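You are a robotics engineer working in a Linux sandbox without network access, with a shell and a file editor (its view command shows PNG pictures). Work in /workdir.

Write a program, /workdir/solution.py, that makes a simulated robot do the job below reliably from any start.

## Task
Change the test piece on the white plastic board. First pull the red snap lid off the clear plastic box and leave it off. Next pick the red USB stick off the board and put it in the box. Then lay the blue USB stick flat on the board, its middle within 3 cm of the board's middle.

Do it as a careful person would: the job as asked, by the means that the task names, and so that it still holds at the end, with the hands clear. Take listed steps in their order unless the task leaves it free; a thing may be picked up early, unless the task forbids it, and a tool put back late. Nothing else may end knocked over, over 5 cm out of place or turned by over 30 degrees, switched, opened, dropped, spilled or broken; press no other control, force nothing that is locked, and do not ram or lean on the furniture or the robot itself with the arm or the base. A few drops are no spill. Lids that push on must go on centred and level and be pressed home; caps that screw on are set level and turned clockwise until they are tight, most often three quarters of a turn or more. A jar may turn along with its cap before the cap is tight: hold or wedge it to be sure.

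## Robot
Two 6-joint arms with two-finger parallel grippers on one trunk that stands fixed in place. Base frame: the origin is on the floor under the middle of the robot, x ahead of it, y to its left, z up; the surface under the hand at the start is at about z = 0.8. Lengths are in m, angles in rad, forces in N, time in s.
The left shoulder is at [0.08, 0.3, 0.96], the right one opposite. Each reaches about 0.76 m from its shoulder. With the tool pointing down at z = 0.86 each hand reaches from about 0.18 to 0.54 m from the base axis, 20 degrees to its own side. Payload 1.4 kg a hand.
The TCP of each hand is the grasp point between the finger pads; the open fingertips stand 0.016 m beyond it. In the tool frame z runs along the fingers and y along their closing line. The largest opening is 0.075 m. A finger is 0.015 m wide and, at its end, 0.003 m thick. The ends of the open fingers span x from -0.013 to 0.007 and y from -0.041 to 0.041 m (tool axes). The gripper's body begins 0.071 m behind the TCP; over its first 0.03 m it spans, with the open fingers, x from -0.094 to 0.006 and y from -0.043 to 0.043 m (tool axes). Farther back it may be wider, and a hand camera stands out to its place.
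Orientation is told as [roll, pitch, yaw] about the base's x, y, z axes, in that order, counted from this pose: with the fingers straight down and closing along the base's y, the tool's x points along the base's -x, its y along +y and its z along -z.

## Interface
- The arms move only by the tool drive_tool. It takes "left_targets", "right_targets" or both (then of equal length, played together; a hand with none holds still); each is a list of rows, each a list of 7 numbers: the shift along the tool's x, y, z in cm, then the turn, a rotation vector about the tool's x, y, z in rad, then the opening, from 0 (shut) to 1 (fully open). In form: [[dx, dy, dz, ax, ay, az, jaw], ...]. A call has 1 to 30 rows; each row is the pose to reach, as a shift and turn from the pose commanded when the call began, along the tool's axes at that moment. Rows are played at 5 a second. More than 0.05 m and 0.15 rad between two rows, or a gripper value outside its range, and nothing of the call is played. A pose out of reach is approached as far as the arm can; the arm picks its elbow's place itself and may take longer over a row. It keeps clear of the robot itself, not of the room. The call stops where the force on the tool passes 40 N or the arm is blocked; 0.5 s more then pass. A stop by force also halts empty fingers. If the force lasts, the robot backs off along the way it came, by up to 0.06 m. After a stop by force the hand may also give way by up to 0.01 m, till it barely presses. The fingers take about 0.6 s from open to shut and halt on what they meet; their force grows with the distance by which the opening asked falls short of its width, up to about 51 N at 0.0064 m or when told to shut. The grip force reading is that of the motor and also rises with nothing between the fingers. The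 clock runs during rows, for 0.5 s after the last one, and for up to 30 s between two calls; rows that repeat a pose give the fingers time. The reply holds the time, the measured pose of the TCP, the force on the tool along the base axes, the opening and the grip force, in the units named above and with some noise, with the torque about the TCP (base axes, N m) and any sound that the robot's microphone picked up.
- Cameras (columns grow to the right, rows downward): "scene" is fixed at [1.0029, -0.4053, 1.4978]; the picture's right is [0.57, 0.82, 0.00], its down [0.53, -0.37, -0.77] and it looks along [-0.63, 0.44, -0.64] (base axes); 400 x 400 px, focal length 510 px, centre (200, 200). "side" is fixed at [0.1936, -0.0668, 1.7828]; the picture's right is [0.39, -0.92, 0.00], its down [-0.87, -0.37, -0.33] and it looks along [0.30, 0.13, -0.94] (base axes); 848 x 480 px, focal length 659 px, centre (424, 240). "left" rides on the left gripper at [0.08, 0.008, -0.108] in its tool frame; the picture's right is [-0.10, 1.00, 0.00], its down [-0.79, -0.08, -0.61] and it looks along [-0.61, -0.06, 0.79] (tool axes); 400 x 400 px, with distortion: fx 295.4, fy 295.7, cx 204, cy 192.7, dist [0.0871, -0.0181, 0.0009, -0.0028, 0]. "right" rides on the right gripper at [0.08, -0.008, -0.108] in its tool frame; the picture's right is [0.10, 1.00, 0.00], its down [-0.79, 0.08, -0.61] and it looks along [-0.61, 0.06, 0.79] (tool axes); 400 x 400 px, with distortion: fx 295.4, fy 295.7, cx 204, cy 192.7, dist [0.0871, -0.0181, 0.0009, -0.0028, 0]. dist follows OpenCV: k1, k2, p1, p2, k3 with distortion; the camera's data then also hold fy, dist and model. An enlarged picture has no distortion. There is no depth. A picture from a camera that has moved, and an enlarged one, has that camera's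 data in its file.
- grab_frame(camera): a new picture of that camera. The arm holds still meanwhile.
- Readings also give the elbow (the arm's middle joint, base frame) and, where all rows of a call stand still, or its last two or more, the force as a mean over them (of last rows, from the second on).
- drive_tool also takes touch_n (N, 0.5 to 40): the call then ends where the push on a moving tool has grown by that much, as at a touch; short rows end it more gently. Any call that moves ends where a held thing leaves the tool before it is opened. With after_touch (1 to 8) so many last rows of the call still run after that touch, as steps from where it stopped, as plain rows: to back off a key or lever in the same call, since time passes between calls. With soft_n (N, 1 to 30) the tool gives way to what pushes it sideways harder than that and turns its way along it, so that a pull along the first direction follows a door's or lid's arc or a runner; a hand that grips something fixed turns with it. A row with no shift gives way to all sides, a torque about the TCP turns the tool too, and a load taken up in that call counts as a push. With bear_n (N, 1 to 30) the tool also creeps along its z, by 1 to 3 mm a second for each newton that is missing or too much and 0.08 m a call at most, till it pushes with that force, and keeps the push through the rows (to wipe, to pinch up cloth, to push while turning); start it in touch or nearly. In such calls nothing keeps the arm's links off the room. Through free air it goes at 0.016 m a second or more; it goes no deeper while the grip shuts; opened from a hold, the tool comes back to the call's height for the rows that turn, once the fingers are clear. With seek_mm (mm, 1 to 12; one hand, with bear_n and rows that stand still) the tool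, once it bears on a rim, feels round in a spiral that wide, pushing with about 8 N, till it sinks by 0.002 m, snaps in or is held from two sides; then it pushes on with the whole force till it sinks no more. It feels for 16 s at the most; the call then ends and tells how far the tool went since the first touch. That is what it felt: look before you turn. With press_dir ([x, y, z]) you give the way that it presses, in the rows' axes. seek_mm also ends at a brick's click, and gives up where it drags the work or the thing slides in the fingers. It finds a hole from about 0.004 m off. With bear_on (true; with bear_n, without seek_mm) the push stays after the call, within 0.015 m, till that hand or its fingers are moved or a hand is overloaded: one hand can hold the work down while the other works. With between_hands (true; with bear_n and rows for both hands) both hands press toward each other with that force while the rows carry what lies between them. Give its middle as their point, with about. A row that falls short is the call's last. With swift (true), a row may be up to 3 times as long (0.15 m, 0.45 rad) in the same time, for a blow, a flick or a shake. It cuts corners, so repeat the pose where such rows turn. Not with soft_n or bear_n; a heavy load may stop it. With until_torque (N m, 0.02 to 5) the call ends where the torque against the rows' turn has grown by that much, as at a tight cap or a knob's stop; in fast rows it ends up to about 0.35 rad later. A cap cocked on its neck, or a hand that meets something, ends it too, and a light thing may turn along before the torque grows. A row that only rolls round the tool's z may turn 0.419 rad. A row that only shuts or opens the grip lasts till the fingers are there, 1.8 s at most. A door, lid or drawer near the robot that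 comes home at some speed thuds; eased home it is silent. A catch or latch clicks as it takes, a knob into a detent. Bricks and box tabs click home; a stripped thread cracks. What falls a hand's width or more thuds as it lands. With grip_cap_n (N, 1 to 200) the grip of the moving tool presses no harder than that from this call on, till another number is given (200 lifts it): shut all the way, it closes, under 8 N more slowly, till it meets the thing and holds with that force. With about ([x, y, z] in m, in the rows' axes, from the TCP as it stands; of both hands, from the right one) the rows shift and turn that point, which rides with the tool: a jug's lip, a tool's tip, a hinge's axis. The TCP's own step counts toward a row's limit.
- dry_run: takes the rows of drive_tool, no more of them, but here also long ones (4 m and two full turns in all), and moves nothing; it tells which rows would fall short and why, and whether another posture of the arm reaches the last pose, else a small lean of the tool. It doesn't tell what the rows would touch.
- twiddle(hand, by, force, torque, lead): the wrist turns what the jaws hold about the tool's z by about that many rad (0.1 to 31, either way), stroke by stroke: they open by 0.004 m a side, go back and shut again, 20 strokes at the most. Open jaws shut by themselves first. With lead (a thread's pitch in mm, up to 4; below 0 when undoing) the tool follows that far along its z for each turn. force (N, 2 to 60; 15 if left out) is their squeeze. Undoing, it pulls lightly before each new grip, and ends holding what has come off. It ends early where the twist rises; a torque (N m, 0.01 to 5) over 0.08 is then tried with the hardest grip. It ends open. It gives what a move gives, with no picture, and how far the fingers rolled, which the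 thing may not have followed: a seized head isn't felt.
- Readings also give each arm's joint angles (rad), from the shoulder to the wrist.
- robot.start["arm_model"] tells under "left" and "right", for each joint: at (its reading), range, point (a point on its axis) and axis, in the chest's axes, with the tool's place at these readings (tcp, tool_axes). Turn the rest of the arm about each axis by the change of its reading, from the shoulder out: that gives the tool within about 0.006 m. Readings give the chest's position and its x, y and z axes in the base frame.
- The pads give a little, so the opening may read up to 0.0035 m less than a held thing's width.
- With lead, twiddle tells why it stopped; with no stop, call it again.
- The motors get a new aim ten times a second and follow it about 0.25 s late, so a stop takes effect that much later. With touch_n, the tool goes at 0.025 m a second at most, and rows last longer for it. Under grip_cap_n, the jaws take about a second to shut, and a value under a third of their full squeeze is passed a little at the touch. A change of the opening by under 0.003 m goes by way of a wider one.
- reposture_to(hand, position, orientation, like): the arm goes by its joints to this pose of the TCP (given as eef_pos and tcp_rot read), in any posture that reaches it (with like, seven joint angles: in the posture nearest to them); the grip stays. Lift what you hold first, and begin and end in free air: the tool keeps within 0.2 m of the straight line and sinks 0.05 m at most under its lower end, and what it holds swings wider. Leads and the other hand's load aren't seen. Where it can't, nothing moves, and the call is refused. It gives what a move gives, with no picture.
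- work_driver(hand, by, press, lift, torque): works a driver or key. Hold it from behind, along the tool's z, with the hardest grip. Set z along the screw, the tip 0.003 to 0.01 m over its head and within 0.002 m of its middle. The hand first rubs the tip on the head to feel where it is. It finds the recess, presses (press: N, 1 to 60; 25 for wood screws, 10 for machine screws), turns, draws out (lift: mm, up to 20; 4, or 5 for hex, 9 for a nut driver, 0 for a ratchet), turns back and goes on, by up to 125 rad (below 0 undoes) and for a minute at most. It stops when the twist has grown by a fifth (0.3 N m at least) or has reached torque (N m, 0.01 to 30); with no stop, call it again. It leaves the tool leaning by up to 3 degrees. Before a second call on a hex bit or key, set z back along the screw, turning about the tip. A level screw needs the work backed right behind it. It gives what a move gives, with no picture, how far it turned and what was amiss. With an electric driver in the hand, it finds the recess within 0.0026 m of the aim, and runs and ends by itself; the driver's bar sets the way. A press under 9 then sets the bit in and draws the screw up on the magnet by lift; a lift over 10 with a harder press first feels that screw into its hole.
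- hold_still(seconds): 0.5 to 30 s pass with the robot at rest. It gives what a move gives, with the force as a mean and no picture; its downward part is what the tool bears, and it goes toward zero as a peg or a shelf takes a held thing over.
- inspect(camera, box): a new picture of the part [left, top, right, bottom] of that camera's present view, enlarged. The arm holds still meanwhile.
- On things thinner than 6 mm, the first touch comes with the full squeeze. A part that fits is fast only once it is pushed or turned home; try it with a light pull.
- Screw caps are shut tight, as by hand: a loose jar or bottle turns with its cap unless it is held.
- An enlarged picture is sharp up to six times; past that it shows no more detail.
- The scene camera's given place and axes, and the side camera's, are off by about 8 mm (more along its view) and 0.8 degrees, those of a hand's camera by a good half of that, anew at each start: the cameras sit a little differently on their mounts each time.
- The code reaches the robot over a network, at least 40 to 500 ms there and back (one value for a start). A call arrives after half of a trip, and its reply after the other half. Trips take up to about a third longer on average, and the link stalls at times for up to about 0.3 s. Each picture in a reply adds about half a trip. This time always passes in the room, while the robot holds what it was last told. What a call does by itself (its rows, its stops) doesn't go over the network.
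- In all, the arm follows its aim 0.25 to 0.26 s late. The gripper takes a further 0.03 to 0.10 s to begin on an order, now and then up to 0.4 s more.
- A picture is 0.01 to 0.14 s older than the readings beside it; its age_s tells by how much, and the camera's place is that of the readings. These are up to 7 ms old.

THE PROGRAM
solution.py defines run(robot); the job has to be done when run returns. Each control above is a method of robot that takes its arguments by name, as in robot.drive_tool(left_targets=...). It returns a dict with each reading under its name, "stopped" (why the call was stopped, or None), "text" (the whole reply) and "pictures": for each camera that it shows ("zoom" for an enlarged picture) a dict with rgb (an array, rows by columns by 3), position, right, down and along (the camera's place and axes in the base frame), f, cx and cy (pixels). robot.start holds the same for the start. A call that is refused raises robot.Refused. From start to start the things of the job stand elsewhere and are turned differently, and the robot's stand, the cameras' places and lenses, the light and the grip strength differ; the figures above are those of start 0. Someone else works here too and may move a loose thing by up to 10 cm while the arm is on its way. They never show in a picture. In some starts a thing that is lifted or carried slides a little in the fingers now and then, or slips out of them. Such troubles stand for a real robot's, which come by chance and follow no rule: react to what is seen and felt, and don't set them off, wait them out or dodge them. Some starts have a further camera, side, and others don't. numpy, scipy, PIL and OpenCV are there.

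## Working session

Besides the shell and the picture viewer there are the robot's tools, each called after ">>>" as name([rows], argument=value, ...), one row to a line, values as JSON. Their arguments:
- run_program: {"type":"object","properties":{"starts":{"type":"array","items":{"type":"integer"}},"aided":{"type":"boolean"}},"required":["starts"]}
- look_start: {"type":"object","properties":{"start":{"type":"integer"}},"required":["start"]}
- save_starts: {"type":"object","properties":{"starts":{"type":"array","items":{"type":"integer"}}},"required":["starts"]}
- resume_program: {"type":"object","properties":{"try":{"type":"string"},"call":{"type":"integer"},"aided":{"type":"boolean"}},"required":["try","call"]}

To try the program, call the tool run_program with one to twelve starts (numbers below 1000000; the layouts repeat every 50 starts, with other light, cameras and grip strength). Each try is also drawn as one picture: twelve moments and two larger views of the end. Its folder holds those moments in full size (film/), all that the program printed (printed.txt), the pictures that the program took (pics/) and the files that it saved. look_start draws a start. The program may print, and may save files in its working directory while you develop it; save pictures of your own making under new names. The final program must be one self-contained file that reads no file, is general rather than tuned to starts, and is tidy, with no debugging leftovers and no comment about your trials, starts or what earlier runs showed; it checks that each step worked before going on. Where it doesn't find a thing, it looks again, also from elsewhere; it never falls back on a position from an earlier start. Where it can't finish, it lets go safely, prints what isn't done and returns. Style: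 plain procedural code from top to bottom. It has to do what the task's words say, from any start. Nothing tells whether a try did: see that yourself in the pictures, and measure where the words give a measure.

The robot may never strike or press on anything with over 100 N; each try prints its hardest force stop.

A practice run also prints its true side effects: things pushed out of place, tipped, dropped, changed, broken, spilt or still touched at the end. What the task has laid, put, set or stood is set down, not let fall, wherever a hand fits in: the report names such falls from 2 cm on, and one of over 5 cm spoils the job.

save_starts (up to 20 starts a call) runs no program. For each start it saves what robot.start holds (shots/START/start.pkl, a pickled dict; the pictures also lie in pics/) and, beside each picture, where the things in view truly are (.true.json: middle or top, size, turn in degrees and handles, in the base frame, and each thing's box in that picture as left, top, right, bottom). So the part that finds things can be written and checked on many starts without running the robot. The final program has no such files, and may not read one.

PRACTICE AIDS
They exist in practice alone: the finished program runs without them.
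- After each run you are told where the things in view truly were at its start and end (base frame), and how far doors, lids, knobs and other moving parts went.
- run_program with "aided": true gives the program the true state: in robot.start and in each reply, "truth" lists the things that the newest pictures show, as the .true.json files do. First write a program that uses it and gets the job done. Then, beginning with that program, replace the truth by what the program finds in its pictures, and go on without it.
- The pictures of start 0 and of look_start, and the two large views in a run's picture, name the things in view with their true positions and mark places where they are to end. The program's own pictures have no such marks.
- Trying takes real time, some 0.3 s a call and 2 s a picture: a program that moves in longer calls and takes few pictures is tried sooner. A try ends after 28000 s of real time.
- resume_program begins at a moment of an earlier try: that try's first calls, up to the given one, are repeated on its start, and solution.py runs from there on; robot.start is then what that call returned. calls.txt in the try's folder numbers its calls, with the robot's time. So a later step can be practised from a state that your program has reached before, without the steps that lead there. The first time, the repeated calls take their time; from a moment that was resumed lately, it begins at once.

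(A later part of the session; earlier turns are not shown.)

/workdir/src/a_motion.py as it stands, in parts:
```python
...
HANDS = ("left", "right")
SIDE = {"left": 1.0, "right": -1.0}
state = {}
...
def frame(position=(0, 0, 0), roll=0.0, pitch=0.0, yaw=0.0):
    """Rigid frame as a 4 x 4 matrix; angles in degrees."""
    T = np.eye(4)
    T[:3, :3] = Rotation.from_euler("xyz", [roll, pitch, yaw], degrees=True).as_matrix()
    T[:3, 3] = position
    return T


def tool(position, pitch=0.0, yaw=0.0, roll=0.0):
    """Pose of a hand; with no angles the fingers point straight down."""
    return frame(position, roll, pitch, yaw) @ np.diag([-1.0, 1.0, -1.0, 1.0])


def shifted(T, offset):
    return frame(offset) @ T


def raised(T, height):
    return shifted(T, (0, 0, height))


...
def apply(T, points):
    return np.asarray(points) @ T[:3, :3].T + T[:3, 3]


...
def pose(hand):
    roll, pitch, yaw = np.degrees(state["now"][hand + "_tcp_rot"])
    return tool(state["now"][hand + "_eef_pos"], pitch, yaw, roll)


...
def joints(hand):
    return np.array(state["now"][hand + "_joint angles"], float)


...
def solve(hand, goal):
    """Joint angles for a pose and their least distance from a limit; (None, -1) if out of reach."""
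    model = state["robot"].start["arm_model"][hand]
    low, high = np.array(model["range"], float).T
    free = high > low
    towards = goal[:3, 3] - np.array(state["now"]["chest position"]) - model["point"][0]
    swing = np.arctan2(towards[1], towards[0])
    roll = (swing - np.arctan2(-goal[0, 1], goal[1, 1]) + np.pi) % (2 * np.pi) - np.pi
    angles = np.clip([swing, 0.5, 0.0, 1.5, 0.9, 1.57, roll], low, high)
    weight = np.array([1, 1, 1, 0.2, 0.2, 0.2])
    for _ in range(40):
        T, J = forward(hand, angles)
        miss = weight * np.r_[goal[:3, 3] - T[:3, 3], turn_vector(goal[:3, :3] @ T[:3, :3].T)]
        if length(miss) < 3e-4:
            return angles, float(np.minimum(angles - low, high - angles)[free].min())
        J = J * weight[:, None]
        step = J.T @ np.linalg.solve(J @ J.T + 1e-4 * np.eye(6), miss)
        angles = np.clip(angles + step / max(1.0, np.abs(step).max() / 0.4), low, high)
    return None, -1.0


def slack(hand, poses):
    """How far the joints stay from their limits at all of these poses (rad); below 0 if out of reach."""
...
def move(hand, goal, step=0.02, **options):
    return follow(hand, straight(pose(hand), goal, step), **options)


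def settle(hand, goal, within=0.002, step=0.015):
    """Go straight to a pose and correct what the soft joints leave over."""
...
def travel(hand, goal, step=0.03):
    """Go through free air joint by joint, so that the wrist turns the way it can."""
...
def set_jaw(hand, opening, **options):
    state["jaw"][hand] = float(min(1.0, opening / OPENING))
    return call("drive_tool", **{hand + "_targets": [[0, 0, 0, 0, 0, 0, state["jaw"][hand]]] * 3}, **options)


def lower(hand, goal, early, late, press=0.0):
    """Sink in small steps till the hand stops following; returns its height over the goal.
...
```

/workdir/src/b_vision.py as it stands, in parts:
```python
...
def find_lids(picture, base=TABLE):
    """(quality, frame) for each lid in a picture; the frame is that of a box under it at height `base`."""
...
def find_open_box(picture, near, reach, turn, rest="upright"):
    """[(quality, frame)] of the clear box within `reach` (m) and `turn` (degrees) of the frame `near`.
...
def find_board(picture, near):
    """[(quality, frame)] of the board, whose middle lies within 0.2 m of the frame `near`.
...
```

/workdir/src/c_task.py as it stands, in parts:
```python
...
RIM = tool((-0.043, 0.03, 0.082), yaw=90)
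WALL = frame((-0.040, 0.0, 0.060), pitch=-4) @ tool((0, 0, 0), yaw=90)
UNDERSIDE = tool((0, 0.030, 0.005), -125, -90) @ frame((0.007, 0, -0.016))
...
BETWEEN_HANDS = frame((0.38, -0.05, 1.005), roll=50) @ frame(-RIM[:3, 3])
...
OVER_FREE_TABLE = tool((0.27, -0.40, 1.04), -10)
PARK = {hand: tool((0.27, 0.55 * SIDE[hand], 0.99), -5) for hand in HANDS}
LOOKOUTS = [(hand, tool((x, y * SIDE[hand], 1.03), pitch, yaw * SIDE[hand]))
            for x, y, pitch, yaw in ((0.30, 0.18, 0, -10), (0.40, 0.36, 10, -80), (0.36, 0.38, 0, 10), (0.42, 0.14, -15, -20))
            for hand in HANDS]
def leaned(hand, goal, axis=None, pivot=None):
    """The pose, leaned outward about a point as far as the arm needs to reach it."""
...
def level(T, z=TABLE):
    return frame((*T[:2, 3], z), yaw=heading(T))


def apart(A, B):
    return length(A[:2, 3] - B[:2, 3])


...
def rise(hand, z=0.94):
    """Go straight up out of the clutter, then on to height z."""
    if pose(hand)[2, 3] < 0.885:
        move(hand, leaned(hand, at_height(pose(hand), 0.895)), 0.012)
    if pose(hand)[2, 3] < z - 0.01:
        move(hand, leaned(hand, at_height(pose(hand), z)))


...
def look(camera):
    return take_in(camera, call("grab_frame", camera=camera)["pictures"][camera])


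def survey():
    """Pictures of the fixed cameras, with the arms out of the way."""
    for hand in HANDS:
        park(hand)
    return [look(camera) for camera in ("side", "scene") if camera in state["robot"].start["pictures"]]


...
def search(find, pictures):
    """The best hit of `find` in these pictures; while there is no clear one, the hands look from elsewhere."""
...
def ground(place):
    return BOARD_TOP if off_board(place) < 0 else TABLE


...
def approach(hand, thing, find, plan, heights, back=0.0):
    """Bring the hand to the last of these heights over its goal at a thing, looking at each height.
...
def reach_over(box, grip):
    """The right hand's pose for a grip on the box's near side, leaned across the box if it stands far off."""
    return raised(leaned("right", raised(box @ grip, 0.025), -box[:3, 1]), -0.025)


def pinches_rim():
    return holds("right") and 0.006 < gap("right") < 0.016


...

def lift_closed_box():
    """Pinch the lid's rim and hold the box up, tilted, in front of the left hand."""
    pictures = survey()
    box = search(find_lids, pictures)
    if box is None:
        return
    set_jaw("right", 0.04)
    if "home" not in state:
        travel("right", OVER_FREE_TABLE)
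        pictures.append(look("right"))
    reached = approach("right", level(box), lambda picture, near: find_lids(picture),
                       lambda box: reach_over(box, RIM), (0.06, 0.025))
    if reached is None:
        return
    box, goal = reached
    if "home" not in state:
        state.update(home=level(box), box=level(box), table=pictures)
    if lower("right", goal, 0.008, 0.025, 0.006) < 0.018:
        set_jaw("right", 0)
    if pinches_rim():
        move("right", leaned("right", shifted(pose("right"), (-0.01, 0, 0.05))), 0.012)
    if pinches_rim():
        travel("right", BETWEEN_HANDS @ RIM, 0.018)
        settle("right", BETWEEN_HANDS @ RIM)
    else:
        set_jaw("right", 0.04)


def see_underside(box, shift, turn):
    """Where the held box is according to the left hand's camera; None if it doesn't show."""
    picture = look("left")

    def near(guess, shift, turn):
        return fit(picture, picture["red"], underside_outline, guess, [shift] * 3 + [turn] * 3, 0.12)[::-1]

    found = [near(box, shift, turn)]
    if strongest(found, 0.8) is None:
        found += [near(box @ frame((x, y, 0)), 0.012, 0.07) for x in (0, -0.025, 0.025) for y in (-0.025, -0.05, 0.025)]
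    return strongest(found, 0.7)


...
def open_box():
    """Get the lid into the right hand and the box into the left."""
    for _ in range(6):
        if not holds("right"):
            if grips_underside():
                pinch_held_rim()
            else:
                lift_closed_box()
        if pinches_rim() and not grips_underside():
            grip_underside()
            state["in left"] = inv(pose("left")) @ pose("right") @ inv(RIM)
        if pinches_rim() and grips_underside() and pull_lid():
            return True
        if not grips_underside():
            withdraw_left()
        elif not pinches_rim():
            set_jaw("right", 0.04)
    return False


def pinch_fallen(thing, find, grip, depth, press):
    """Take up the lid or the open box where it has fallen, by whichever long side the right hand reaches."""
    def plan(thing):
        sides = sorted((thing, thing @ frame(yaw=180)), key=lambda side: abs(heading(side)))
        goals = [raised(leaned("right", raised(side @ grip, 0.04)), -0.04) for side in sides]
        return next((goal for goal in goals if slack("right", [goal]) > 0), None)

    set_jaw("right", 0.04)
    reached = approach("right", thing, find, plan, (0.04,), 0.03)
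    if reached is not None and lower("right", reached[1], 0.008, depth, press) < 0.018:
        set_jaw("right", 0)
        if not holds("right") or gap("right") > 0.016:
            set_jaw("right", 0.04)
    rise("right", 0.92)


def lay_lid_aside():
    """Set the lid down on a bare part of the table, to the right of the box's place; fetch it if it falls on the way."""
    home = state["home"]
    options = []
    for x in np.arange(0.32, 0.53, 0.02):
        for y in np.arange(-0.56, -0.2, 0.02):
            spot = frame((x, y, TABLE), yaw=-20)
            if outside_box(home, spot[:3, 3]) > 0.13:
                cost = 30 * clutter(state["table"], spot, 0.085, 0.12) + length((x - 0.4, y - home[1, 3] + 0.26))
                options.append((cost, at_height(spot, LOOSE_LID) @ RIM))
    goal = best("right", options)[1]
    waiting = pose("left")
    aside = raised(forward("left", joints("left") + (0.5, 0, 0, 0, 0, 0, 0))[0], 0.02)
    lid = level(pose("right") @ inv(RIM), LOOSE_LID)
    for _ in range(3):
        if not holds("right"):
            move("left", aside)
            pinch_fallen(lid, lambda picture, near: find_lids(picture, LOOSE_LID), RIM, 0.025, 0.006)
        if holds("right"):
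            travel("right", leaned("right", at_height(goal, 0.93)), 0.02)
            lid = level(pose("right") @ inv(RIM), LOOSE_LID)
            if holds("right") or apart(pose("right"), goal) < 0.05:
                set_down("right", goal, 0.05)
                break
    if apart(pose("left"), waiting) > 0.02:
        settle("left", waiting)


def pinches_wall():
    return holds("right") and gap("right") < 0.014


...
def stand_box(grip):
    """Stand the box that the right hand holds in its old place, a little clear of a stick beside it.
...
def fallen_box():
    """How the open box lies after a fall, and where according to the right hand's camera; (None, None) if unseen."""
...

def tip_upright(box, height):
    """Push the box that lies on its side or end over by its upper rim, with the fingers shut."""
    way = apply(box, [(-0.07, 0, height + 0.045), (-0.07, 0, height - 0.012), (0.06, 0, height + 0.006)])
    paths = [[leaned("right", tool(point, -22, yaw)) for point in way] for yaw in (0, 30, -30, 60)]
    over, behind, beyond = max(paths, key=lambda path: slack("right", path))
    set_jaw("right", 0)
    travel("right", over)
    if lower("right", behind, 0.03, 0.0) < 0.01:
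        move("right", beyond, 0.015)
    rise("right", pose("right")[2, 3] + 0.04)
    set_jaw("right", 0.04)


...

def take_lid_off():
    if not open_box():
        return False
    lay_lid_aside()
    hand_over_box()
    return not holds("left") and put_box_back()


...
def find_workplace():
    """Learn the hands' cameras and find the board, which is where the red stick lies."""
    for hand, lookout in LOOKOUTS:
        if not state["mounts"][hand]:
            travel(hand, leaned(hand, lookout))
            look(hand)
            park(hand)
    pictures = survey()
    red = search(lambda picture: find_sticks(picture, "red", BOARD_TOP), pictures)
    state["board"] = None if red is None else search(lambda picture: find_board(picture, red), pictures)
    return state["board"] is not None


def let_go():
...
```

>>> run_program(starts=[162,155,157,154,160,164], aided=true)

```text
start 162: the program ran to its end; ended at 318 s after 191 calls; force stops 0; side effects: none; picture: runs/029_start162/film.png
truly, at the start (base frame, m): sample box middle [0.592, -0.17, 0.83], turned -90.0 degrees; usb stick middle [0.454, 0.199, 0.817], turned 91.0 degrees; usb stick middle [0.409, -0.256, 0.804], turned -90.0 degrees; white plastic board middle [0.486, 0.13, 0.806], turned 91.0 degrees; lid middle [0.592, -0.17, 0.859], turned -90.0 degrees; camera target plate middle [0.62, 0.269, 0.813], turned 91.0 degrees; dowel pin middle [0.764, -0.211, 0.829], turned -90.0 degrees; dowel pin middle [0.764, -0.159, 0.829], turned -90.0 degrees; usb stick middle [0.782, -0.35, 0.804], turned -94.0 degrees; red test lead middle [0.795, 0.244, 0.803]; pin stand middle [0.79, -0.185, 0.809], turned -90.0 degrees; usb stick middle [0.787, -0.455, 0.804], turned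 -87.0 degrees; dowel pin middle [0.816, -0.211, 0.829], turned -90.0 degrees; dowel pin middle [0.816, -0.159, 0.829], turned -90.0 degrees
truly, at the end (base frame, m): sample box middle [0.571, -0.178, 0.83], turned -92.0 degrees; usb stick middle [0.572, -0.162, 0.808], turned -105.0 degrees; usb stick middle [0.409, -0.256, 0.804], turned -90.0 degrees; white plastic board middle [0.486, 0.13, 0.806], turned 92.0 degrees; lid middle [0.425, -0.445, 0.813], turned -109.0 degrees
80.5 ['open_box', 'pull_lid'] None heard: pop
Done.
time 317.5 calls 191 pics 26 {'left': array([ 1., -1., -1.]), 'right': array([ 1., -2.,  2.])}

start 155: the program ran to its end; ended at 286 s after 202 calls; force stops 0; side effects: none; picture: runs/029_start155/film.png
truly, at the start (base frame, m): sample box middle [0.5, -0.105, 0.83], turned -90.0 degrees; usb stick middle [0.339, 0.202, 0.817], turned 178.0 degrees; usb stick middle [0.384, -0.138, 0.804], turned -90.0 degrees; white plastic board middle [0.41, 0.23, 0.806], turned 178.0 degrees; camera target plate middle [0.278, 0.372, 0.813], turned 177.0 degrees; lid middle [0.5, -0.105, 0.859], turned -90.0 degrees; usb stick middle [0.69, -0.285, 0.804], turned -94.0 degrees; dowel pin middle [0.714, -0.211, 0.829], turned -90.0 degrees; dowel pin middle [0.714, -0.159, 0.829], turned -90.0 degrees; red test lead middle [0.745, 0.244, 0.803]; pin stand middle [0.74, -0.185, 0.809], turned -90.0 degrees; dowel pin middle [0.766, -0.159, 0.829], turned -90.0 degrees
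truly, at the end (base frame, m): sample box middle [0.515, -0.11, 0.83], turned -88.0 degrees; usb stick middle [0.516, -0.107, 0.808], turned -87.0 degrees; usb stick middle [0.383, -0.138, 0.804], turned -90.0 degrees; white plastic board middle [0.41, 0.23, 0.806], turned 178.0 degrees; camera target plate middle [0.278, 0.372, 0.813], turned 177.0 degrees; lid middle [0.466, -0.255, 0.808], turned 115.0 degrees
96.1 ['open_box', 'pull_lid'] None heard: pop
101.5 ['travel', 'follow'] emulated
101.5 LOST right 0.0107 ['lay_lid_aside', 'travel', 'follow'] <0.384 -0.078 1.030 h90 t51>
Done.
time 286.2 calls 202 pics 37 {'left': array([-0., -2.,  2.]), 'right': array([0., 3., 1.])}

start 157: the program ran to its end; ended at 315 s after 194 calls; force stops 0; side effects: none; picture: runs/029_start157/film.png
truly, at the start (base frame, m): sample box middle [0.489, -0.17, 0.83], turned -90.0 degrees; usb stick middle [0.418, 0.203, 0.817], turned 88.0 degrees; usb stick middle [0.35, -0.116, 0.804], turned -90.0 degrees; white plastic board middle [0.446, 0.132, 0.806], turned 88.0 degrees; lid middle [0.489, -0.17, 0.859], turned -90.0 degrees; camera target plate middle [0.587, 0.264, 0.813], turned 88.0 degrees; usb stick middle [0.679, -0.35, 0.804], turned -94.0 degrees; usb stick middle [0.684, -0.455, 0.804], turned -87.0 degrees; usb stick middle [0.734, -0.355, 0.804], turned -85.0 degrees; usb stick middle [0.739, -0.45, 0.804], turned -96.0 degrees; dowel pin middle [0.764, -0.211, 0.829], turned -90.0 degrees; dowel pin middle [0.764, -0.159, 0.829], turned -90.0 degrees; usb stick middle [0.789, -0.35, 0.804], turned -102.0 degrees; red test lead middle [0.795, 0.244, 0.803]; pin stand middle [0.79, -0.185, 0.809], turned -90.0 degrees; dowel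 pin middle [0.816, -0.211, 0.829], turned -90.0 degrees
truly, at the end (base frame, m): sample box middle [0.499, -0.168, 0.83], turned -91.0 degrees; usb stick middle [0.5, -0.173, 0.808], turned 89.0 degrees; usb stick middle [0.35, -0.116, 0.804], turned -90.0 degrees; white plastic board middle [0.446, 0.132, 0.806], turned 88.0 degrees; lid middle [0.442, -0.416, 0.813], turned -112.0 degrees
80.9 ['open_box', 'pull_lid'] emulated
82.8 ['open_box', 'pull_lid'] None heard: pop
Done.
time 314.4 calls 194 pics 26 {'left': array([ 7.,  1., -7.]), 'right': array([ 9.,  3., -8.])}

start 154: the program ran to its end; ended at 378 s after 235 calls; force stops 0; side effects: target plate was pushed out of place; picture: runs/029_start154/film.png
truly, at the start (base frame, m): sample box middle [0.45, -0.23, 0.83], turned -90.0 degrees; usb stick middle [0.42, 0.115, 0.817], turned 3.0 degrees; usb stick middle [0.327, -0.177, 0.804], turned -90.0 degrees; white plastic board middle [0.352, 0.081, 0.806], turned 3.0 degrees; lid middle [0.45, -0.23, 0.859], turned -90.0 degrees; red test lead middle [0.695, 0.244, 0.803]; camera target plate middle [0.495, -0.049, 0.813], turned 2.0 degrees; usb stick middle [0.64, -0.41, 0.804], turned -94.0 degrees; dowel pin middle [0.664, -0.211, 0.829], turned -90.0 degrees; dowel pin middle [0.664, -0.159, 0.829], turned -90.0 degrees; crimp pin middle [0.704, 0.044, 0.803], turned -59.0 degrees; pin stand middle [0.69, -0.185, 0.809], turned -90.0 degrees; usb stick middle [0.645, -0.515, 0.804], turned -87.0 degrees; usb stick middle [0.695, -0.415, 0.804], turned -85.0 degrees; dowel pin middle [0.716, -0.211, 0.829], turned -90.0 degrees; dowel pin middle [0.716, -0.159, 0.829], turned -90.0 degrees
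truly, at the end (base frame, m): sample box middle [0.444, -0.254, 0.83], turned -101.0 degrees; usb stick middle [0.41, 0.125, 0.817], turned 26.0 degrees; usb stick middle [0.327, -0.177, 0.804], turned -90.0 degrees; white plastic board middle [0.352, 0.081, 0.806], turned 3.0 degrees; lid middle [0.444, -0.254, 0.859], turned -101.0 degrees; usb stick middle [0.645, -0.515, 0.804], turned -87.0 degrees; usb stick middle [0.64, -0.41, 0.804], turned -94.0 degrees
57.4 ['move', 'follow'] emulated
57.4 LOST right 0.0108 ['grip_underside', 'move', 'follow'] <0.382 -0.048 1.009 h88 t51>
Not done: take the lid off the box; put the red stick in the box; lay the blue stick on the board
time 377.6 calls 235 pics 49 {'left': array([-3.,  2., -2.]), 'right': array([-0.,  4., -1.])}

start 160: the program ran to its end; ended at 327 s after 221 calls; force stops 0; side effects: none; picture: runs/029_start160/film.png
truly, at the start (base frame, m): sample box middle [0.416, -0.22, 0.83], turned -90.0 degrees; usb stick middle [0.455, 0.094, 0.817], turned -85.0 degrees; usb stick middle [0.326, -0.256, 0.804], turned -90.0 degrees; white plastic board middle [0.418, 0.161, 0.806], turned -85.0 degrees; lid middle [0.416, -0.22, 0.859], turned -90.0 degrees; usb stick middle [0.606, -0.4, 0.804], turned -94.0 degrees; camera target plate middle [0.294, 0.013, 0.813], turned -85.0 degrees; pin stand middle [0.74, -0.235, 0.809], turned -90.0 degrees; red test lead middle [0.745, 0.194, 0.803]; crimp pin middle [0.815, 0.396, 0.803], turned 68.0 degrees
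truly, at the end (base frame, m): sample box middle [0.422, -0.239, 0.83], turned -92.0 degrees; usb stick middle [0.415, -0.247, 0.808], turned 90.0 degrees; usb stick middle [0.326, -0.256, 0.804], turned -90.0 degrees; white plastic board middle [0.418, 0.161, 0.806], turned -84.0 degrees; lid middle [0.392, -0.521, 0.813], turned -114.0 degrees; usb stick middle [0.611, -0.505, 0.804], turned -87.0 degrees; usb stick middle [0.666, -0.5, 0.804], turned -96.0 degrees
49.3 ['move', 'follow'] emulated
49.3 LOST right 0.0109 ['settle', 'move', 'follow'] <0.379 -0.049 1.010 h88 t50>
108.7 ['open_box', 'pull_lid'] None heard: pop
Done.
time 327.1 calls 221 pics 32 {'left': array([-9.,  1.,  4.]), 'right': array([-2., -6., -5.])}

start 164: the program ran to its end; ended at 350 s after 216 calls; force stops 0; side effects: none; picture: runs/029_start164/film.png
truly, at the start (base frame, m): sample box middle [0.55, -0.117, 0.83], turned -90.0 degrees; usb stick middle [0.403, 0.169, 0.817], turned 178.0 degrees; usb stick middle [0.353, -0.119, 0.804], turned -90.0 degrees; white plastic board middle [0.474, 0.197, 0.806], turned 178.0 degrees; camera target plate middle [0.342, 0.339, 0.813], turned 177.0 degrees; lid middle [0.55, -0.117, 0.859], turned -90.0 degrees; usb stick middle [0.74, -0.297, 0.804], turned -94.0 degrees; usb stick middle [0.745, -0.402, 0.804], turned -87.0 degrees; dowel pin middle [0.764, -0.211, 0.829], turned -90.0 degrees; dowel pin middle [0.764, -0.159, 0.829], turned -90.0 degrees; usb stick middle [0.795, -0.302, 0.804], turned -85.0 degrees; red test lead middle [0.795, 0.244, 0.803]; pin stand middle [0.79, -0.185, 0.809], turned -90.0 degrees; usb stick middle [0.8, -0.397, 0.804], turned -96.0 degrees; dowel pin middle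 [0.816, -0.211, 0.829], turned -90.0 degrees; dowel pin middle [0.816, -0.159, 0.829], turned -90.0 degrees
truly, at the end (base frame, m): sample box middle [0.527, -0.121, 0.83], turned -91.0 degrees; usb stick middle [0.525, -0.107, 0.808], turned -91.0 degrees; usb stick middle [0.353, -0.119, 0.804], turned -90.0 degrees; white plastic board middle [0.474, 0.197, 0.806], turned 178.0 degrees; camera target plate middle [0.342, 0.338, 0.813], turned 177.0 degrees; lid middle [0.433, -0.369, 0.813], turned -105.0 degrees
52.9 ['travel', 'follow'] emulated
52.9 LOST right 0.011 ['lift_closed_box', 'travel', 'follow'] <0.500 -0.092 0.912 h-98 t5>
122.9 ['open_box', 'pull_lid'] None heard: pop
Done.
time 349.8 calls 216 pics 30 {'left': array([ 2.,  0., -3.]), 'right': array([-2.,  2., -1.])}
```

```bash
cd /workdir && sed 's/  */ /g' runs/029_start154/trace.txt | awk '$1>=45 && $1<=220' | grep -v "search\|find_lids" | sed -E 's/ lid\[.*//; s/ usb\[[^ ]*$//' | cut -c1-150 | head -64
```

```text
 46.7 >grip_underside
 52.8 pic 6 left call 33 <0.426 0.116 1.034 h-89 t75> sam[0.423,-0.033,0.948]-88t49 usb[0.42,0.115,0.817]3t0
 52.8 underside [ 7.8 125.3 -23.4 2.4 -1.4 0.3] q=0.87
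 52.8 EMULATED SLIP grip_underside right <0.380 -0.050 1.006 h90 t50>
 57.4 !! 34 ['grip_underside', 'move', 'follow'] emulated
 57.4 gap right 0.0 call 34 <0.382 -0.048 1.009 h88 t51> ['move', 'follow']
 57.4 pic 7 left call 35 <0.425 0.116 1.034 h-89 t75> sam[0.444,0.039,0.843]-108t0 usb[0.414,0.12,0.817]14t0
 57.4 underside None q=0.31
 57.4 >withdraw_left
 63.9 >lift_closed_box
 74.5 pic 8 scene call 41 sam[0.444,0.039,0.843]-108t0 usb[0.414,0.12,0.817]14t0
 76.3 gap right 0.0401 call 42 <0.275 -0.548 0.989 h14 t6> ['lift_closed_box', 'set_jaw']
 76.3 >approach right <0.437 0.057 0.800 h-17 t0> [0.060 0.025]
 82.9 pic 9 right call 44 <0.404 0.003 0.985 h18 t12> sam[0.444,0.039,0.843]-108t0 usb[0.414,0.12,0.817]14t0
 86.6 pic 10 right call 46 <0.316 0.055 0.950 h-108 t40> sam[0.444,0.039,0.843]-108t0 usb[0.414,0.12,0.817]14t0
 86.6 >withdraw_left
 88.2 >lift_closed_box
 95.8 pic 11 scene call 50 sam[0.444,0.039,0.843]-108t0 usb[0.414,0.12,0.817]14t0
 97.4 >approach right <0.437 0.057 0.800 h-17 t0> [0.060 0.025]
 104.1 pic 12 right call 53 <0.399 0.005 0.984 h13 t13> sam[0.444,0.039,0.843]-108t0 usb[0.414,0.12,0.817]14t0
 107.6 pic 13 right call 55 <0.415 0.084 0.950 h22 t19> sam[0.444,0.039,0.843]-108t0 usb[0.414,0.12,0.817]14t0
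 111.3 pic 14 right call 58 <0.426 0.087 0.905 h42 t19> sam[0.444,0.039,0.843]-108t0 usb[0.414,0.12,0.817]14t0
 115.4 pic 15 right call 61 <0.422 -0.010 0.981 h38 t14> sam[0.444,0.039,0.843]-108t0 usb[0.414,0.12,0.817]14t0
 119.6 pic 16 right call 64 <0.415 0.080 0.954 h31 t20> sam[0.444,0.039,0.843]-108t0 usb[0.414,0.12,0.817]14t0
 123.1 pic 17 right call 67 <0.428 0.093 0.904 h37 t18> sam[0.444,0.039,0.843]-108t0 usb[0.414,0.12,0.817]14t0
 127.2 approach = [<0.462 0.076 0.779 h-19 t4> <0.426 0.121 0.858 h-120 t4>]
 133.2 lower right <0.426 0.121 0.858 h-120 t4> 0.008 0.025 0.006 = 0.029
 134.4 >withdraw_left
 135.7 >lift_closed_box
 146.1 pic 18 scene call 82 sam[0.464,0.028,0.843]-117t0 usb[0.41,0.125,0.817]26t0
 147.8 >approach right <0.458 0.046 0.800 h-27 t0> [0.060 0.025]
 154.7 pic 19 right call 85 <0.414 -0.000 0.985 h23 t12> sam[0.464,0.028,0.843]-117t0 usb[0.41,0.125,0.817]26t0
 158.5 pic 20 right call 87 <0.442 0.077 0.949 h28 t24> sam[0.464,0.028,0.843]-117t0 usb[0.41,0.125,0.817]26t0
 162.9 pic 21 right call 91 <0.457 0.082 0.903 h43 t24> sam[0.464,0.028,0.843]-117t0 usb[0.41,0.125,0.817]26t0
 166.7 pic 22 right call 94 <0.434 -0.025 0.978 h40 t16> sam[0.464,0.028,0.843]-117t0 usb[0.41,0.125,0.817]26t0
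 171.6 pic 23 right call 98 <0.442 0.073 0.946 h35 t23> sam[0.464,0.028,0.843]-117t0 usb[0.41,0.125,0.817]26t0
 176.0 pic 24 right call 102 <0.454 0.080 0.900 h46 t21> sam[0.464,0.028,0.843]-117t0 usb[0.41,0.125,0.817]26t0
 180.6 pic 25 right call 105 <0.431 -0.025 0.977 h42 t16> sam[0.464,0.028,0.843]-117t0 usb[0.41,0.125,0.817]26t0
 185.1 pic 26 right call 108 <0.441 0.072 0.952 h34 t23> sam[0.464,0.028,0.843]-117t0 usb[0.41,0.125,0.817]26t0
 189.8 pic 27 right call 112 <0.455 0.082 0.905 h43 t24> sam[0.464,0.028,0.843]-117t0 usb[0.41,0.125,0.817]26t0
 193.9 pic 28 right call 115 <0.434 -0.023 0.981 h41 t16> sam[0.464,0.028,0.843]-117t0 usb[0.41,0.125,0.817]26t0
 199.4 pic 29 right call 119 <0.443 0.076 0.949 h35 t24> sam[0.464,0.028,0.843]-117t0 usb[0.41,0.125,0.817]26t0
 203.0 pic 30 right call 122 <0.455 0.081 0.911 h46 t22> sam[0.464,0.028,0.843]-117t0 usb[0.41,0.125,0.817]26t0
 204.6 >withdraw_left
 205.8 >lift_closed_box
 213.7 pic 31 scene call 127 sam[0.464,0.028,0.843]-117t0 usb[0.41,0.125,0.817]26t0
 215.4 >approach right <0.458 0.047 0.800 h-27 t0> [0.060 0.025]
```

View /workdir/runs/029_start154/film.png

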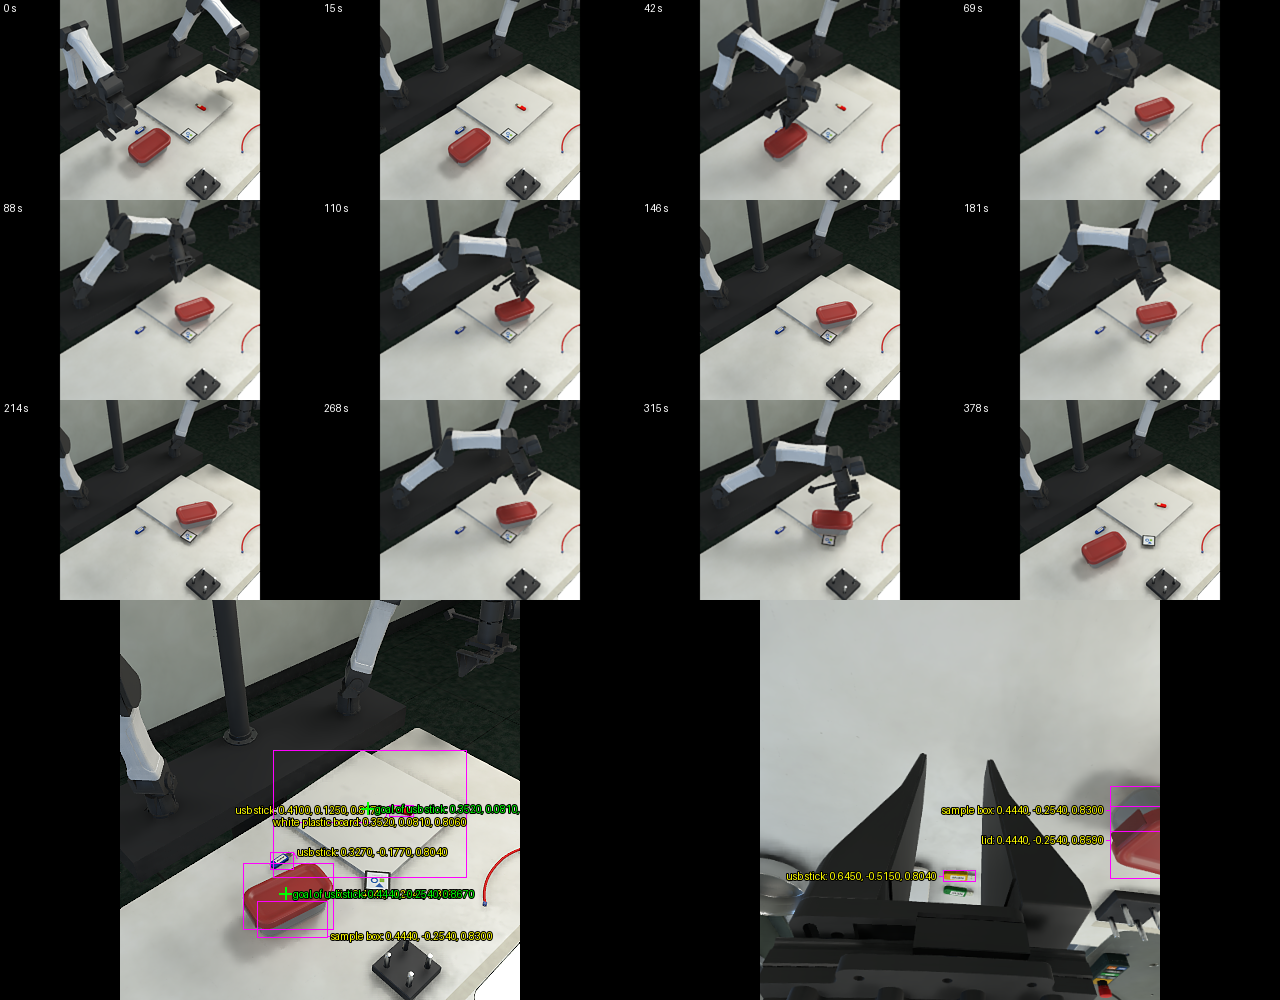

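```bash
cd /workdir && python - <<'EOF'
s=open('src/c_task.py').read()
a=s.index('def lift_closed_box'); b=s.index('def see_underside')
new='''def lids(picture, near):
    return find_lids(picture, ground(near))


def lift_closed_box():
    """Pinch the lid's rim and hold the box up, tilted, in front of the left hand.

    A box that has fallen over or out of easy reach is only turned upright or stood back in its place.
    """
    box = search(find_lids, survey())
    if box is None:
        if "home" in state:
            tip_upright(*fallen_box())
        return
    box = level(box, ground(box))
    if "home" in state and slack("right", [raised(reach_over(box, RIM), 0.025)]) < 0.04:
        pinch_fallen(box, lids, RIM, 0.025, 0.006)
        if pinches_rim():
            stand_box(RIM)
        return
    set_jaw("right", 0.04)
    reached = approach("right", box, lids, lambda box: reach_over(box, RIM), (0.06, 0.025))
    if reached is None:
        return
    box, goal = reached
    if lower("right", goal, 0.008, 0.025, 0.006) < 0.018:
        set_jaw("right", 0)
    if pinches_rim():
        if "home" not in state:
            state.update(home=level(box), box=level(box))
        move("right", leaned("right", shifted(pose("right"), (-0.01, 0, 0.05))), 0.012)
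    if pinches_rim():
        travel("right", BETWEEN_HANDS @ RIM, 0.018)
        settle("right", BETWEEN_HANDS @ RIM)
    else:
        set_jaw("right", 0.04)


'''
s=s[:a]+new+s[b:]
a=s.index('def tip_upright'); b=s.index('def take_lid_off')
new='''def tip_upright(rest, box):
    """Push the box, if it lies on its side or end, over by its upper rim, with the fingers shut."""
    if rest not in ("side", "end"):
        return
    height = 0.089 if rest == "side" else 0.155
    way = apply(box, [(-0.07, 0, height + 0.045), (-0.07, 0, height - 0.012), (0.06, 0, height + 0.006)])
    paths = [[leaned("right", tool(point, -22, yaw)) for point in way] for yaw in (0, 30, -30, 60)]
    over, behind, beyond = max(paths, key=lambda path: slack("right", path))
    set_jaw("right", 0)
    travel("right", over)
    if lower("right", behind, 0.03, 0.0) < 0.01:
        move("right", beyond, 0.015)
    rise("right", pose("right")[2, 3] + 0.04)
    set_jaw("right", 0.04)


def put_box_back():
    """Stand the open box in its place; if it falls, turn it upright and fetch it. Tells whether it stands upright."""
    if pinches_wall() and stand_box(WALL) and search(boxes, survey()) is not None:
        return True
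    rest = None
    for _ in range(7):
        rest, box = fallen_box()
        tip_upright(rest, box)
        if rest == "upright":
            state["box"] = box
            if apart(box, state["home"]) < 0.036 and abs(box[:3, 1] @ state["home"][:3, 0]) < 0.3:
                break
            pinch_fallen(box, lambda picture, near: find_open_box(picture, level(near), 0.12, 30), WALL, 0.004, 0.0)
            if pinches_wall():
                stand_box(WALL)
    return rest == "upright"


'''
s=s[:a]+new+s[b:]
s=s.replace('''    rise("right", 0.92)


def lay_lid_aside''','''    rise("right")


def lay_lid_aside''')
s=s.replace('''"""Take up the lid or the open box where it has fallen, by whichever long side the right hand reaches."""''','''"""Take up the lid or the box where it has fallen, by whichever long side the right hand reaches."""''')
s=s.replace('''    """Get the lid into the right hand and the box into the left."""
    for _ in range(6):''','''    """Get the lid into the right hand and the box into the left."""
    for _ in range(8):''')
s=s.replace('''    """Learn the hands' cameras and find the board, which is where the red stick lies."""''','''    """Learn the hands' cameras, look the table over and find the board, which is where the red stick lies."""''')
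s=s.replace('''    state["board"] = None if red is None else search(lambda picture: find_board(picture, red), pictures)
''','''    state["board"] = None if red is None else search(lambda picture: find_board(picture, red), pictures)
    travel("right", OVER_FREE_TABLE)
    state["table"] = pictures + [look("right")]
''')
open('src/c_task.py','w').write(s)
EOF
grep -n "EMULATED" runs/029_start154/trace.txt; sed -n 33,42p runs/029_start154/calls.txt; grep -E "approach = " runs/029_start154/trace.txt | head -1; grep -E "find_board" runs/029_start154/trace.txt | head -1; grep -n "withdraw_left" -A3 src/c_task.py | sed -n 1,8p; sed 's/  */ /g' runs/029_start155/trace.txt | awk '$1>=100 && $1<=190' | grep -v "search" | sed -E 's/ (sam|usb)\[[^ ]*//g' | cut -c1-150 | head -40
```

```text
27:  52.8   EMULATED SLIP grip_underside right <0.380 -0.050 1.006 h90 t50>
33 52.9 s grab_frame
34 57.4 s drive_tool
35 57.5 s grab_frame
36 60.4 s drive_tool
37 62.6 s drive_tool
38 63.9 s drive_tool
39 69.0 s drive_tool
40 74.5 s drive_tool
41 74.6 s grab_frame
42 76.3 s drive_tool
  31.6   approach = [<0.446 -0.231 0.794 h-1 t2> <0.406 -0.200 0.877 h-85 t2>]
  11.6   find_board pic <0.428 0.123 0.813 h98 t0> = [[1.774 <0.354 0.090 0.813 h4 t0>]]
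347:def withdraw_left():
348-    """Open the left hand and draw it out from under the box."""
349-    box = pose("left") @ inv(UNDERSIDE)
350-    set_jaw("left", OPENING)
--
399:            withdraw_left()
400-        elif not pinches_rim():
401-            set_jaw("right", 0.04)
 101.5 !! 80 ['lay_lid_aside', 'travel', 'follow'] emulated
 101.5 gap right 0.0 call 80 <0.384 -0.078 1.030 h90 t51> ['travel', 'follow']
 105.1 >pinch_fallen <0.427 -0.033 0.757 h0 t0> <-0.043 0.030 0.082 h0 t0> 0.025 0.006
 106.5 gap right 0.04 call 82 <0.383 -0.078 1.031 h90 t51> ['pinch_fallen', 'set_jaw']
 106.5 >approach right <0.427 -0.033 0.757 h0 t0> [0.040] 0.030
 107.5 pic 23 right call 84 <0.385 -0.079 1.033 h89 t50> lid[0.466,-0.255,0.808]115t180
 107.5 find_lids pic 0.757 = []
 108.6 >pinch_fallen <0.427 -0.033 0.757 h0 t0> <-0.043 0.030 0.082 h0 t0> 0.025 0.006
 109.8 >approach right <0.427 -0.033 0.757 h0 t0> [0.040] 0.030
 110.6 pic 24 right call 88 <0.385 -0.079 1.033 h89 t50> lid[0.466,-0.255,0.808]115t180
 110.6 find_lids pic 0.757 = []
 116.0 >hand_over_box
 117.4 gap right 0.05 call 91 <0.384 -0.075 1.035 h90 t50> ['hand_over_box', 'set_jaw']
 124.7 gap right 0.0067 call 96 <0.383 -0.048 0.963 h83 t50> ['hand_over_box', 'set_jaw']
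 124.7 >withdraw_left
 125.9 gap left 0.0751 call 97 <0.423 0.002 0.913 h-106 t79> ['withdraw_left', 'set_jaw']
 135.3 >put_box_back
 135.3 >stand_box <-0.040 0.000 0.060 h-90 t4>
 135.3 sticks pic blue = [[1.000 <0.377 -0.147 0.800 h4 t0>]]
 135.3 sticks pic blue = [[0.924 <0.386 -0.163 0.804 h0 t0>]]
 140.2 >set_down right <0.472 -0.082 0.860 h-88 t4> 0.030
 150.9 lower right <0.472 -0.082 0.860 h-88 t4> 0.008 0.030 = 0.007
 152.3 gap right 0.03 call 113 <0.472 -0.083 0.865 h-76 t5> ['set_down', 'set_jaw']
 155.0 set_down = True
 155.0 stand_box = True
 160.6 pic 25 scene call 117 lid[0.466,-0.255,0.808]115t180
 160.6 find_open_box pic <0.512 -0.080 0.800 h2 t0> 0.130 30 = [[0.999 <0.503 -0.108 0.800 h2 t0>]]
 160.6 put_box_back = True
 160.6 take_lid_off = True
 160.6 >put_red_in_box
 160.6 pic 26 scene call 118 lid[0.466,-0.255,0.808]115t180
 160.6 find_open_box pic <0.512 -0.080 0.800 h2 t0> 0.130 30 = [[1.000 <0.503 -0.108 0.800 h2 t0>]]
 160.6 sticks pic red = [[1.000 <0.318 0.203 0.813 h-90 t0>]]
 160.6 >carry red <0.318 0.203 0.813 h-90 t0> [..] [pic]
 160.6 >pick left red <0.318 0.203 0.813 h-90 t0>
 164.9 gap left 0.04 call 119 <0.274 0.551 0.989 h-16 t5> ['pick', 'set_jaw']
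 164.9 >approach left <0.318 0.203 0.813 h-90 t0> [0.070 0.025]
 169.3 pic 27 left call 121 <0.223 0.202 0.980 h2 t22> lid[0.466,-0.255,0.808]115t180
 169.3 sticks pic red = [[0.891 <0.335 0.217 0.817 h-86 t0>]]
 175.1 pic 28 left call 124 <0.334 0.218 0.904 h4 t22> lid[0.466,-0.255,0.808]115t180
```

```bash
cd /workdir && sed -n 78,91p runs/029_start155/calls.txt; cat > t.py <<'EOF'
from dv import *
s=pickle.load(open('shots/0/start.pkl','rb'))
L=pickle.load(open('runs/029_start155/log.pkl','rb'))
e=L[23]; state.update(robot=types.SimpleNamespace(start=s),now=e['now'],jaw={'left':0,'right':0.5})
print(e['now']['text'][:300] if 'text' in e['now'] else None, e['now'].get('stopped'))
print(pose('left')[:3,3],joints('right'),joints('left'))
thing=frame((0.427,-0.033,0.757)); goal=thing@RIM
v=shifted(goal, thing[:3, 3] - apply(goal, (-0.025, 0, 0.19))); v=leaned('right',v,pivot=thing[:3,3]); print(v,solve('right',v))
def follow(hand,path): 
    for T in path: print(T[:3,3],solve(hand,T))
travel('right',v)
EOF
python t.py
```

```text
78 96.1 s drive_tool
79 97.1 s drive_tool
80 101.5 s drive_tool
81 105.1 s drive_tool
82 106.5 s drive_tool
83 107.5 s drive_tool
84 107.6 s grab_frame
85 108.6 s drive_tool
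86 109.8 s drive_tool
87 110.6 s drive_tool
88 110.7 s grab_frame
89 115.3 s drive_tool
90 116.0 s drive_tool
91 117.4 s drive_tool
taken None
[ 0.2305 -0.1276  0.9248] [ 0.363  0.175  0.     1.546  1.019  0.778 -1.049] [ 0.857  0.466  0.     2.011 -0.323  0.372 -0.262]
[[ 0.0007 -0.9991  0.0423  0.419 ]
 [-0.9995  0.0007  0.0308 -0.0638]
 [-0.0308 -0.0423 -0.9986  0.946 ]
 [ 0.      0.      0.      1.    ]] (array([ 0.6635,  0.7094,  0.    ,  0.9946,  1.3852,  1.5725, -0.9074]), 0.15073559453957808)Traceback (most recent call last):
  File "/workdir/t.py", line 11, in <module>
    travel('right',v)
    ~~~~~~^^^^^^^^^^^
  File "src", line 203, in travel
  File "src", line 166, in follow
  File "src", line 70, in call
AttributeError: 'types.SimpleNamespace' object has no attribute 'drive_tool'
```

```bash
cd /workdir && cat > t.py <<'EOF'
from dv import *
s=pickle.load(open('shots/0/start.pkl','rb'))
for h in HANDS:
    m=s['arm_model'][h]; print(h); print(np.array(m['axis']).round(2).tolist()); print(np.array(m['range']).round(2).tolist())
state.update(robot=types.SimpleNamespace(start=s),now=s)
rng=np.random.default_rng(0); M=np.diag([1,-1,1,1.]); Mt=np.diag([1,-1,1,1.])
bad=0;n=0
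for i in range(400):
    T=tool((rng.uniform(0.25,0.6),rng.uniform(-0.5,0.25),rng.uniform(0.82,1.0)),rng.uniform(-45,0),rng.uniform(-130,130))
    a,sa=solve('right',T); b,sb=solve('left',M@T@Mt)
    n+= sa>0
    if abs(sa-sb)>0.05: bad+=1; print(T[:3,3],round(sa,2),round(sb,2),a,b)
print(n,bad)
EOF
python t.py | tail -22
```

```text
[ 0.326  -0.4437  0.9192] 0.36 -1.0 [-0.2854  0.171   0.      1.9102  1.1386  2.2013  1.703 ] None
[ 0.3016 -0.2893  0.9515] 0.22 -1.0 [-0.0109 -0.0732  0.      1.9903  1.3132  1.2429 -1.8405] None
[ 0.291  -0.3145  0.9651] 0.12 -1.0 [-0.1837 -0.0834  0.      1.9554  1.4148  1.1628 -1.9239] None
[ 0.367  -0.1958  0.9765] 0.24 -1.0 [ 0.2313  0.1763  0.      1.6365  1.2988  1.1305 -1.5004] None
[ 0.3689 -0.4998  0.9069] 0.51 -1.0 [-0.5518  0.3588  0.      1.6717  1.0247  1.8667  1.2822] None
[0.4883 0.0757 0.8343] 0.79 -1.0 [ 0.611   1.0299  0.      0.9367  0.7464  0.9955 -0.873 ] None
[ 0.2732 -0.4688  0.9195] 0.54 -1.0 [-0.4318 -0.0241  0.      2.1207  0.9923  2.2099  1.4827] None
[ 0.3679 -0.2443  0.9684] 0.06 -1.0 [ 0.0927  0.238   0.      1.5956  1.4723  1.173  -1.9752] None
[ 0.3354 -0.4541  0.9283] 0.28 -1.0 [-0.2928  0.2418  0.      1.7976  1.2321  2.2303  1.7809] None
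[ 0.2558 -0.3763  0.9172] 0.43 -1.0 [-0.3317 -0.216   0.      2.2468  1.1086  1.8771  1.5638] None
[ 0.4481 -0.4796  0.8632] 0.45 -1.0 [-0.5265  0.6898  0.      1.359   1.0886  1.5902  1.3746] None
[ 0.5161 -0.2393  0.9247] 0.09 -1.0 [0.0917 0.7869 0.     0.9326 1.4452 1.7157 1.7321] None
[ 0.2682 -0.333   0.835 ] 0.12 -1.0 [0.1595 0.075  0.     2.4146 0.874  2.2052 1.9347] None
[ 0.3321 -0.3695  0.89  ] 0.1 -1.0 [-0.2524  0.1159  0.      2.046   1.0752  1.8061  1.9607] None
[0.4237 0.0993 0.8674] 0.11 -1.0 [ 0.7045  1.246   0.      0.3503  1.4276  0.9041 -1.383 ] None
[ 0.362  -0.4777  0.9462] 0.2 -1.0 [-0.3226  0.3611  0.      1.5775  1.3322  2.2613  1.772 ] None
[ 0.4089 -0.0251  0.8213] 0.57 -1.0 [ 0.695   0.7761  0.      1.3654  0.9671  1.3874 -1.394 ] None
[ 0.4357 -0.4234  0.9748] 0.17 -1.0 [-0.3311  0.4757  0.      1.2331  1.3634  1.7847  1.255 ] None
[ 0.4697 -0.4104  0.8583] 0.48 -1.0 [-0.339   0.6708  0.      1.4037  1.055   1.6368  1.3954] None
[ 0.3733 -0.3618  0.8281] 0.09 -1.0 [-0.0595  0.4386  0.      1.9261  0.9757  2.0626  1.9744] None
[ 0.3827 -0.2478  0.9894] 0.15 -1.0 [ 0.1334  0.207   0.      1.5378  1.3885  1.2606 -1.5435] None
211 23
```

```bash
cd /workdir && python t.py | head -6; python - <<'EOF'
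s=open('src/a_motion.py').read()
s=s.replace('''    angles = np.clip([swing, 0.5, 0.0, 1.5, 0.9, 1.57, roll], low, high)''','''    angles = np.clip([-SIDE[hand] * swing, 0.5, 0.0, 1.5, 0.9, 1.57, -SIDE[hand] * roll], low, high)''')
open('src/a_motion.py','w').write(s)
s=open('src/c_task.py').read()
s=s.replace('''joints("left") + (0.5, 0, 0, 0, 0, 0, 0)''','''joints("left") - (0.5, 0, 0, 0, 0, 0, 0)''')
open('src/c_task.py','w').write(s)
EOF
python t.py | tail -3; cat > t2.py <<'EOF'
from dv import *
s=pickle.load(open('shots/0/start.pkl','rb'))
g={}; exec(''.join(open('/workdir/src_v3/'+f).read() for f in ('a_motion.py',)),g)
for st in (state,g['state']): st.update(robot=types.SimpleNamespace(start=s),now=s)
for T in [BETWEEN_HANDS@frame((0,0.115,-0.02))@UNDERSIDE, BETWEEN_HANDS@UNDERSIDE, PARK['left']]+[leaned(h,l) for h,l in LOOKOUTS if h=='left']:
    print(solve('left',T),g['solve']('left',T)[1])
EOF
python t2.py
```

```text
left
[[0.0, 0.0, -1.0], [0.0, 1.0, 0.0], [0.0, 0.0, 0.0], [0.0, 1.0, 0.0], [0.0, 1.0, 0.0], [1.0, -0.0, 0.0], [-0.0, 0.01, 1.0]]
[[-2.58, 3.02], [-1.54, 2.06], [0.0, 0.0], [0.03, 3.05], [-1.54, 1.54], [0.03, 3.11], [-2.06, 2.06]]
right
[[0.0, 0.0, 1.0], [-0.0, 1.0, 0.0], [0.0, 0.0, 0.0], [-0.0, 1.0, 0.0], [-0.0, 1.0, 0.0], [-1.0, -0.0, -0.0], [0.0, -0.01, -1.0]]
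[[-2.58, 3.02], [-1.54, 2.06], [0.0, 0.0], [0.03, 3.05], [-1.54, 1.54], [0.03, 3.11], [-2.06, 2.06]]
[[0.0, 0.0, 1.0], [-0.0, 1.0, 0.0], [0.0, 0.0, 0.0], [-0.0, 1.0, 0.0], [-0.0, 1.0, 0.0], [-1.0, -0.0, -0.0], [0.0, -0.01, -1.0]]
[[-2.58, 3.02], [-1.54, 2.06], [0.0, 0.0], [0.03, 3.05], [-1.54, 1.54], [0.03, 3.11], [-2.06, 2.06]]
211 0
(array([ 0.0968,  0.2657,  0.    ,  1.6707,  0.8596,  0.2787, -1.2124]), 0.24382138779164425) 0.24389708020893236
(array([ 0.3305,  0.3353,  0.    ,  1.9891, -0.0633,  0.4185, -0.6464]), 0.3836304856479542) 0.3836559215348904
(array([-0.8075,  0.2687,  0.    ,  1.468 ,  1.3444,  1.5078, -0.8057]), 0.19152349249879008) 0.19210806755112886
(array([0.4219, 0.1164, 0.    , 1.4958, 1.4769, 1.5686, 0.2474]), 0.05897808938728022) 0.058827546755177096
(array([ 0.0412,  0.2419,  0.    ,  1.3991,  1.4358,  1.7637, -1.3522]), 0.10008759445850401) 0.0998879586602488
(array([-0.2497,  0.2416,  0.    ,  1.3411,  1.454 ,  1.5719, -0.0753]), 0.08186945153380187) 0.0817048783433858
(array([0.4182, 0.4431, 0.    , 1.0665, 1.3704, 1.5886, 0.0667]), 0.1654688305640275) 0.16503113707642347
```

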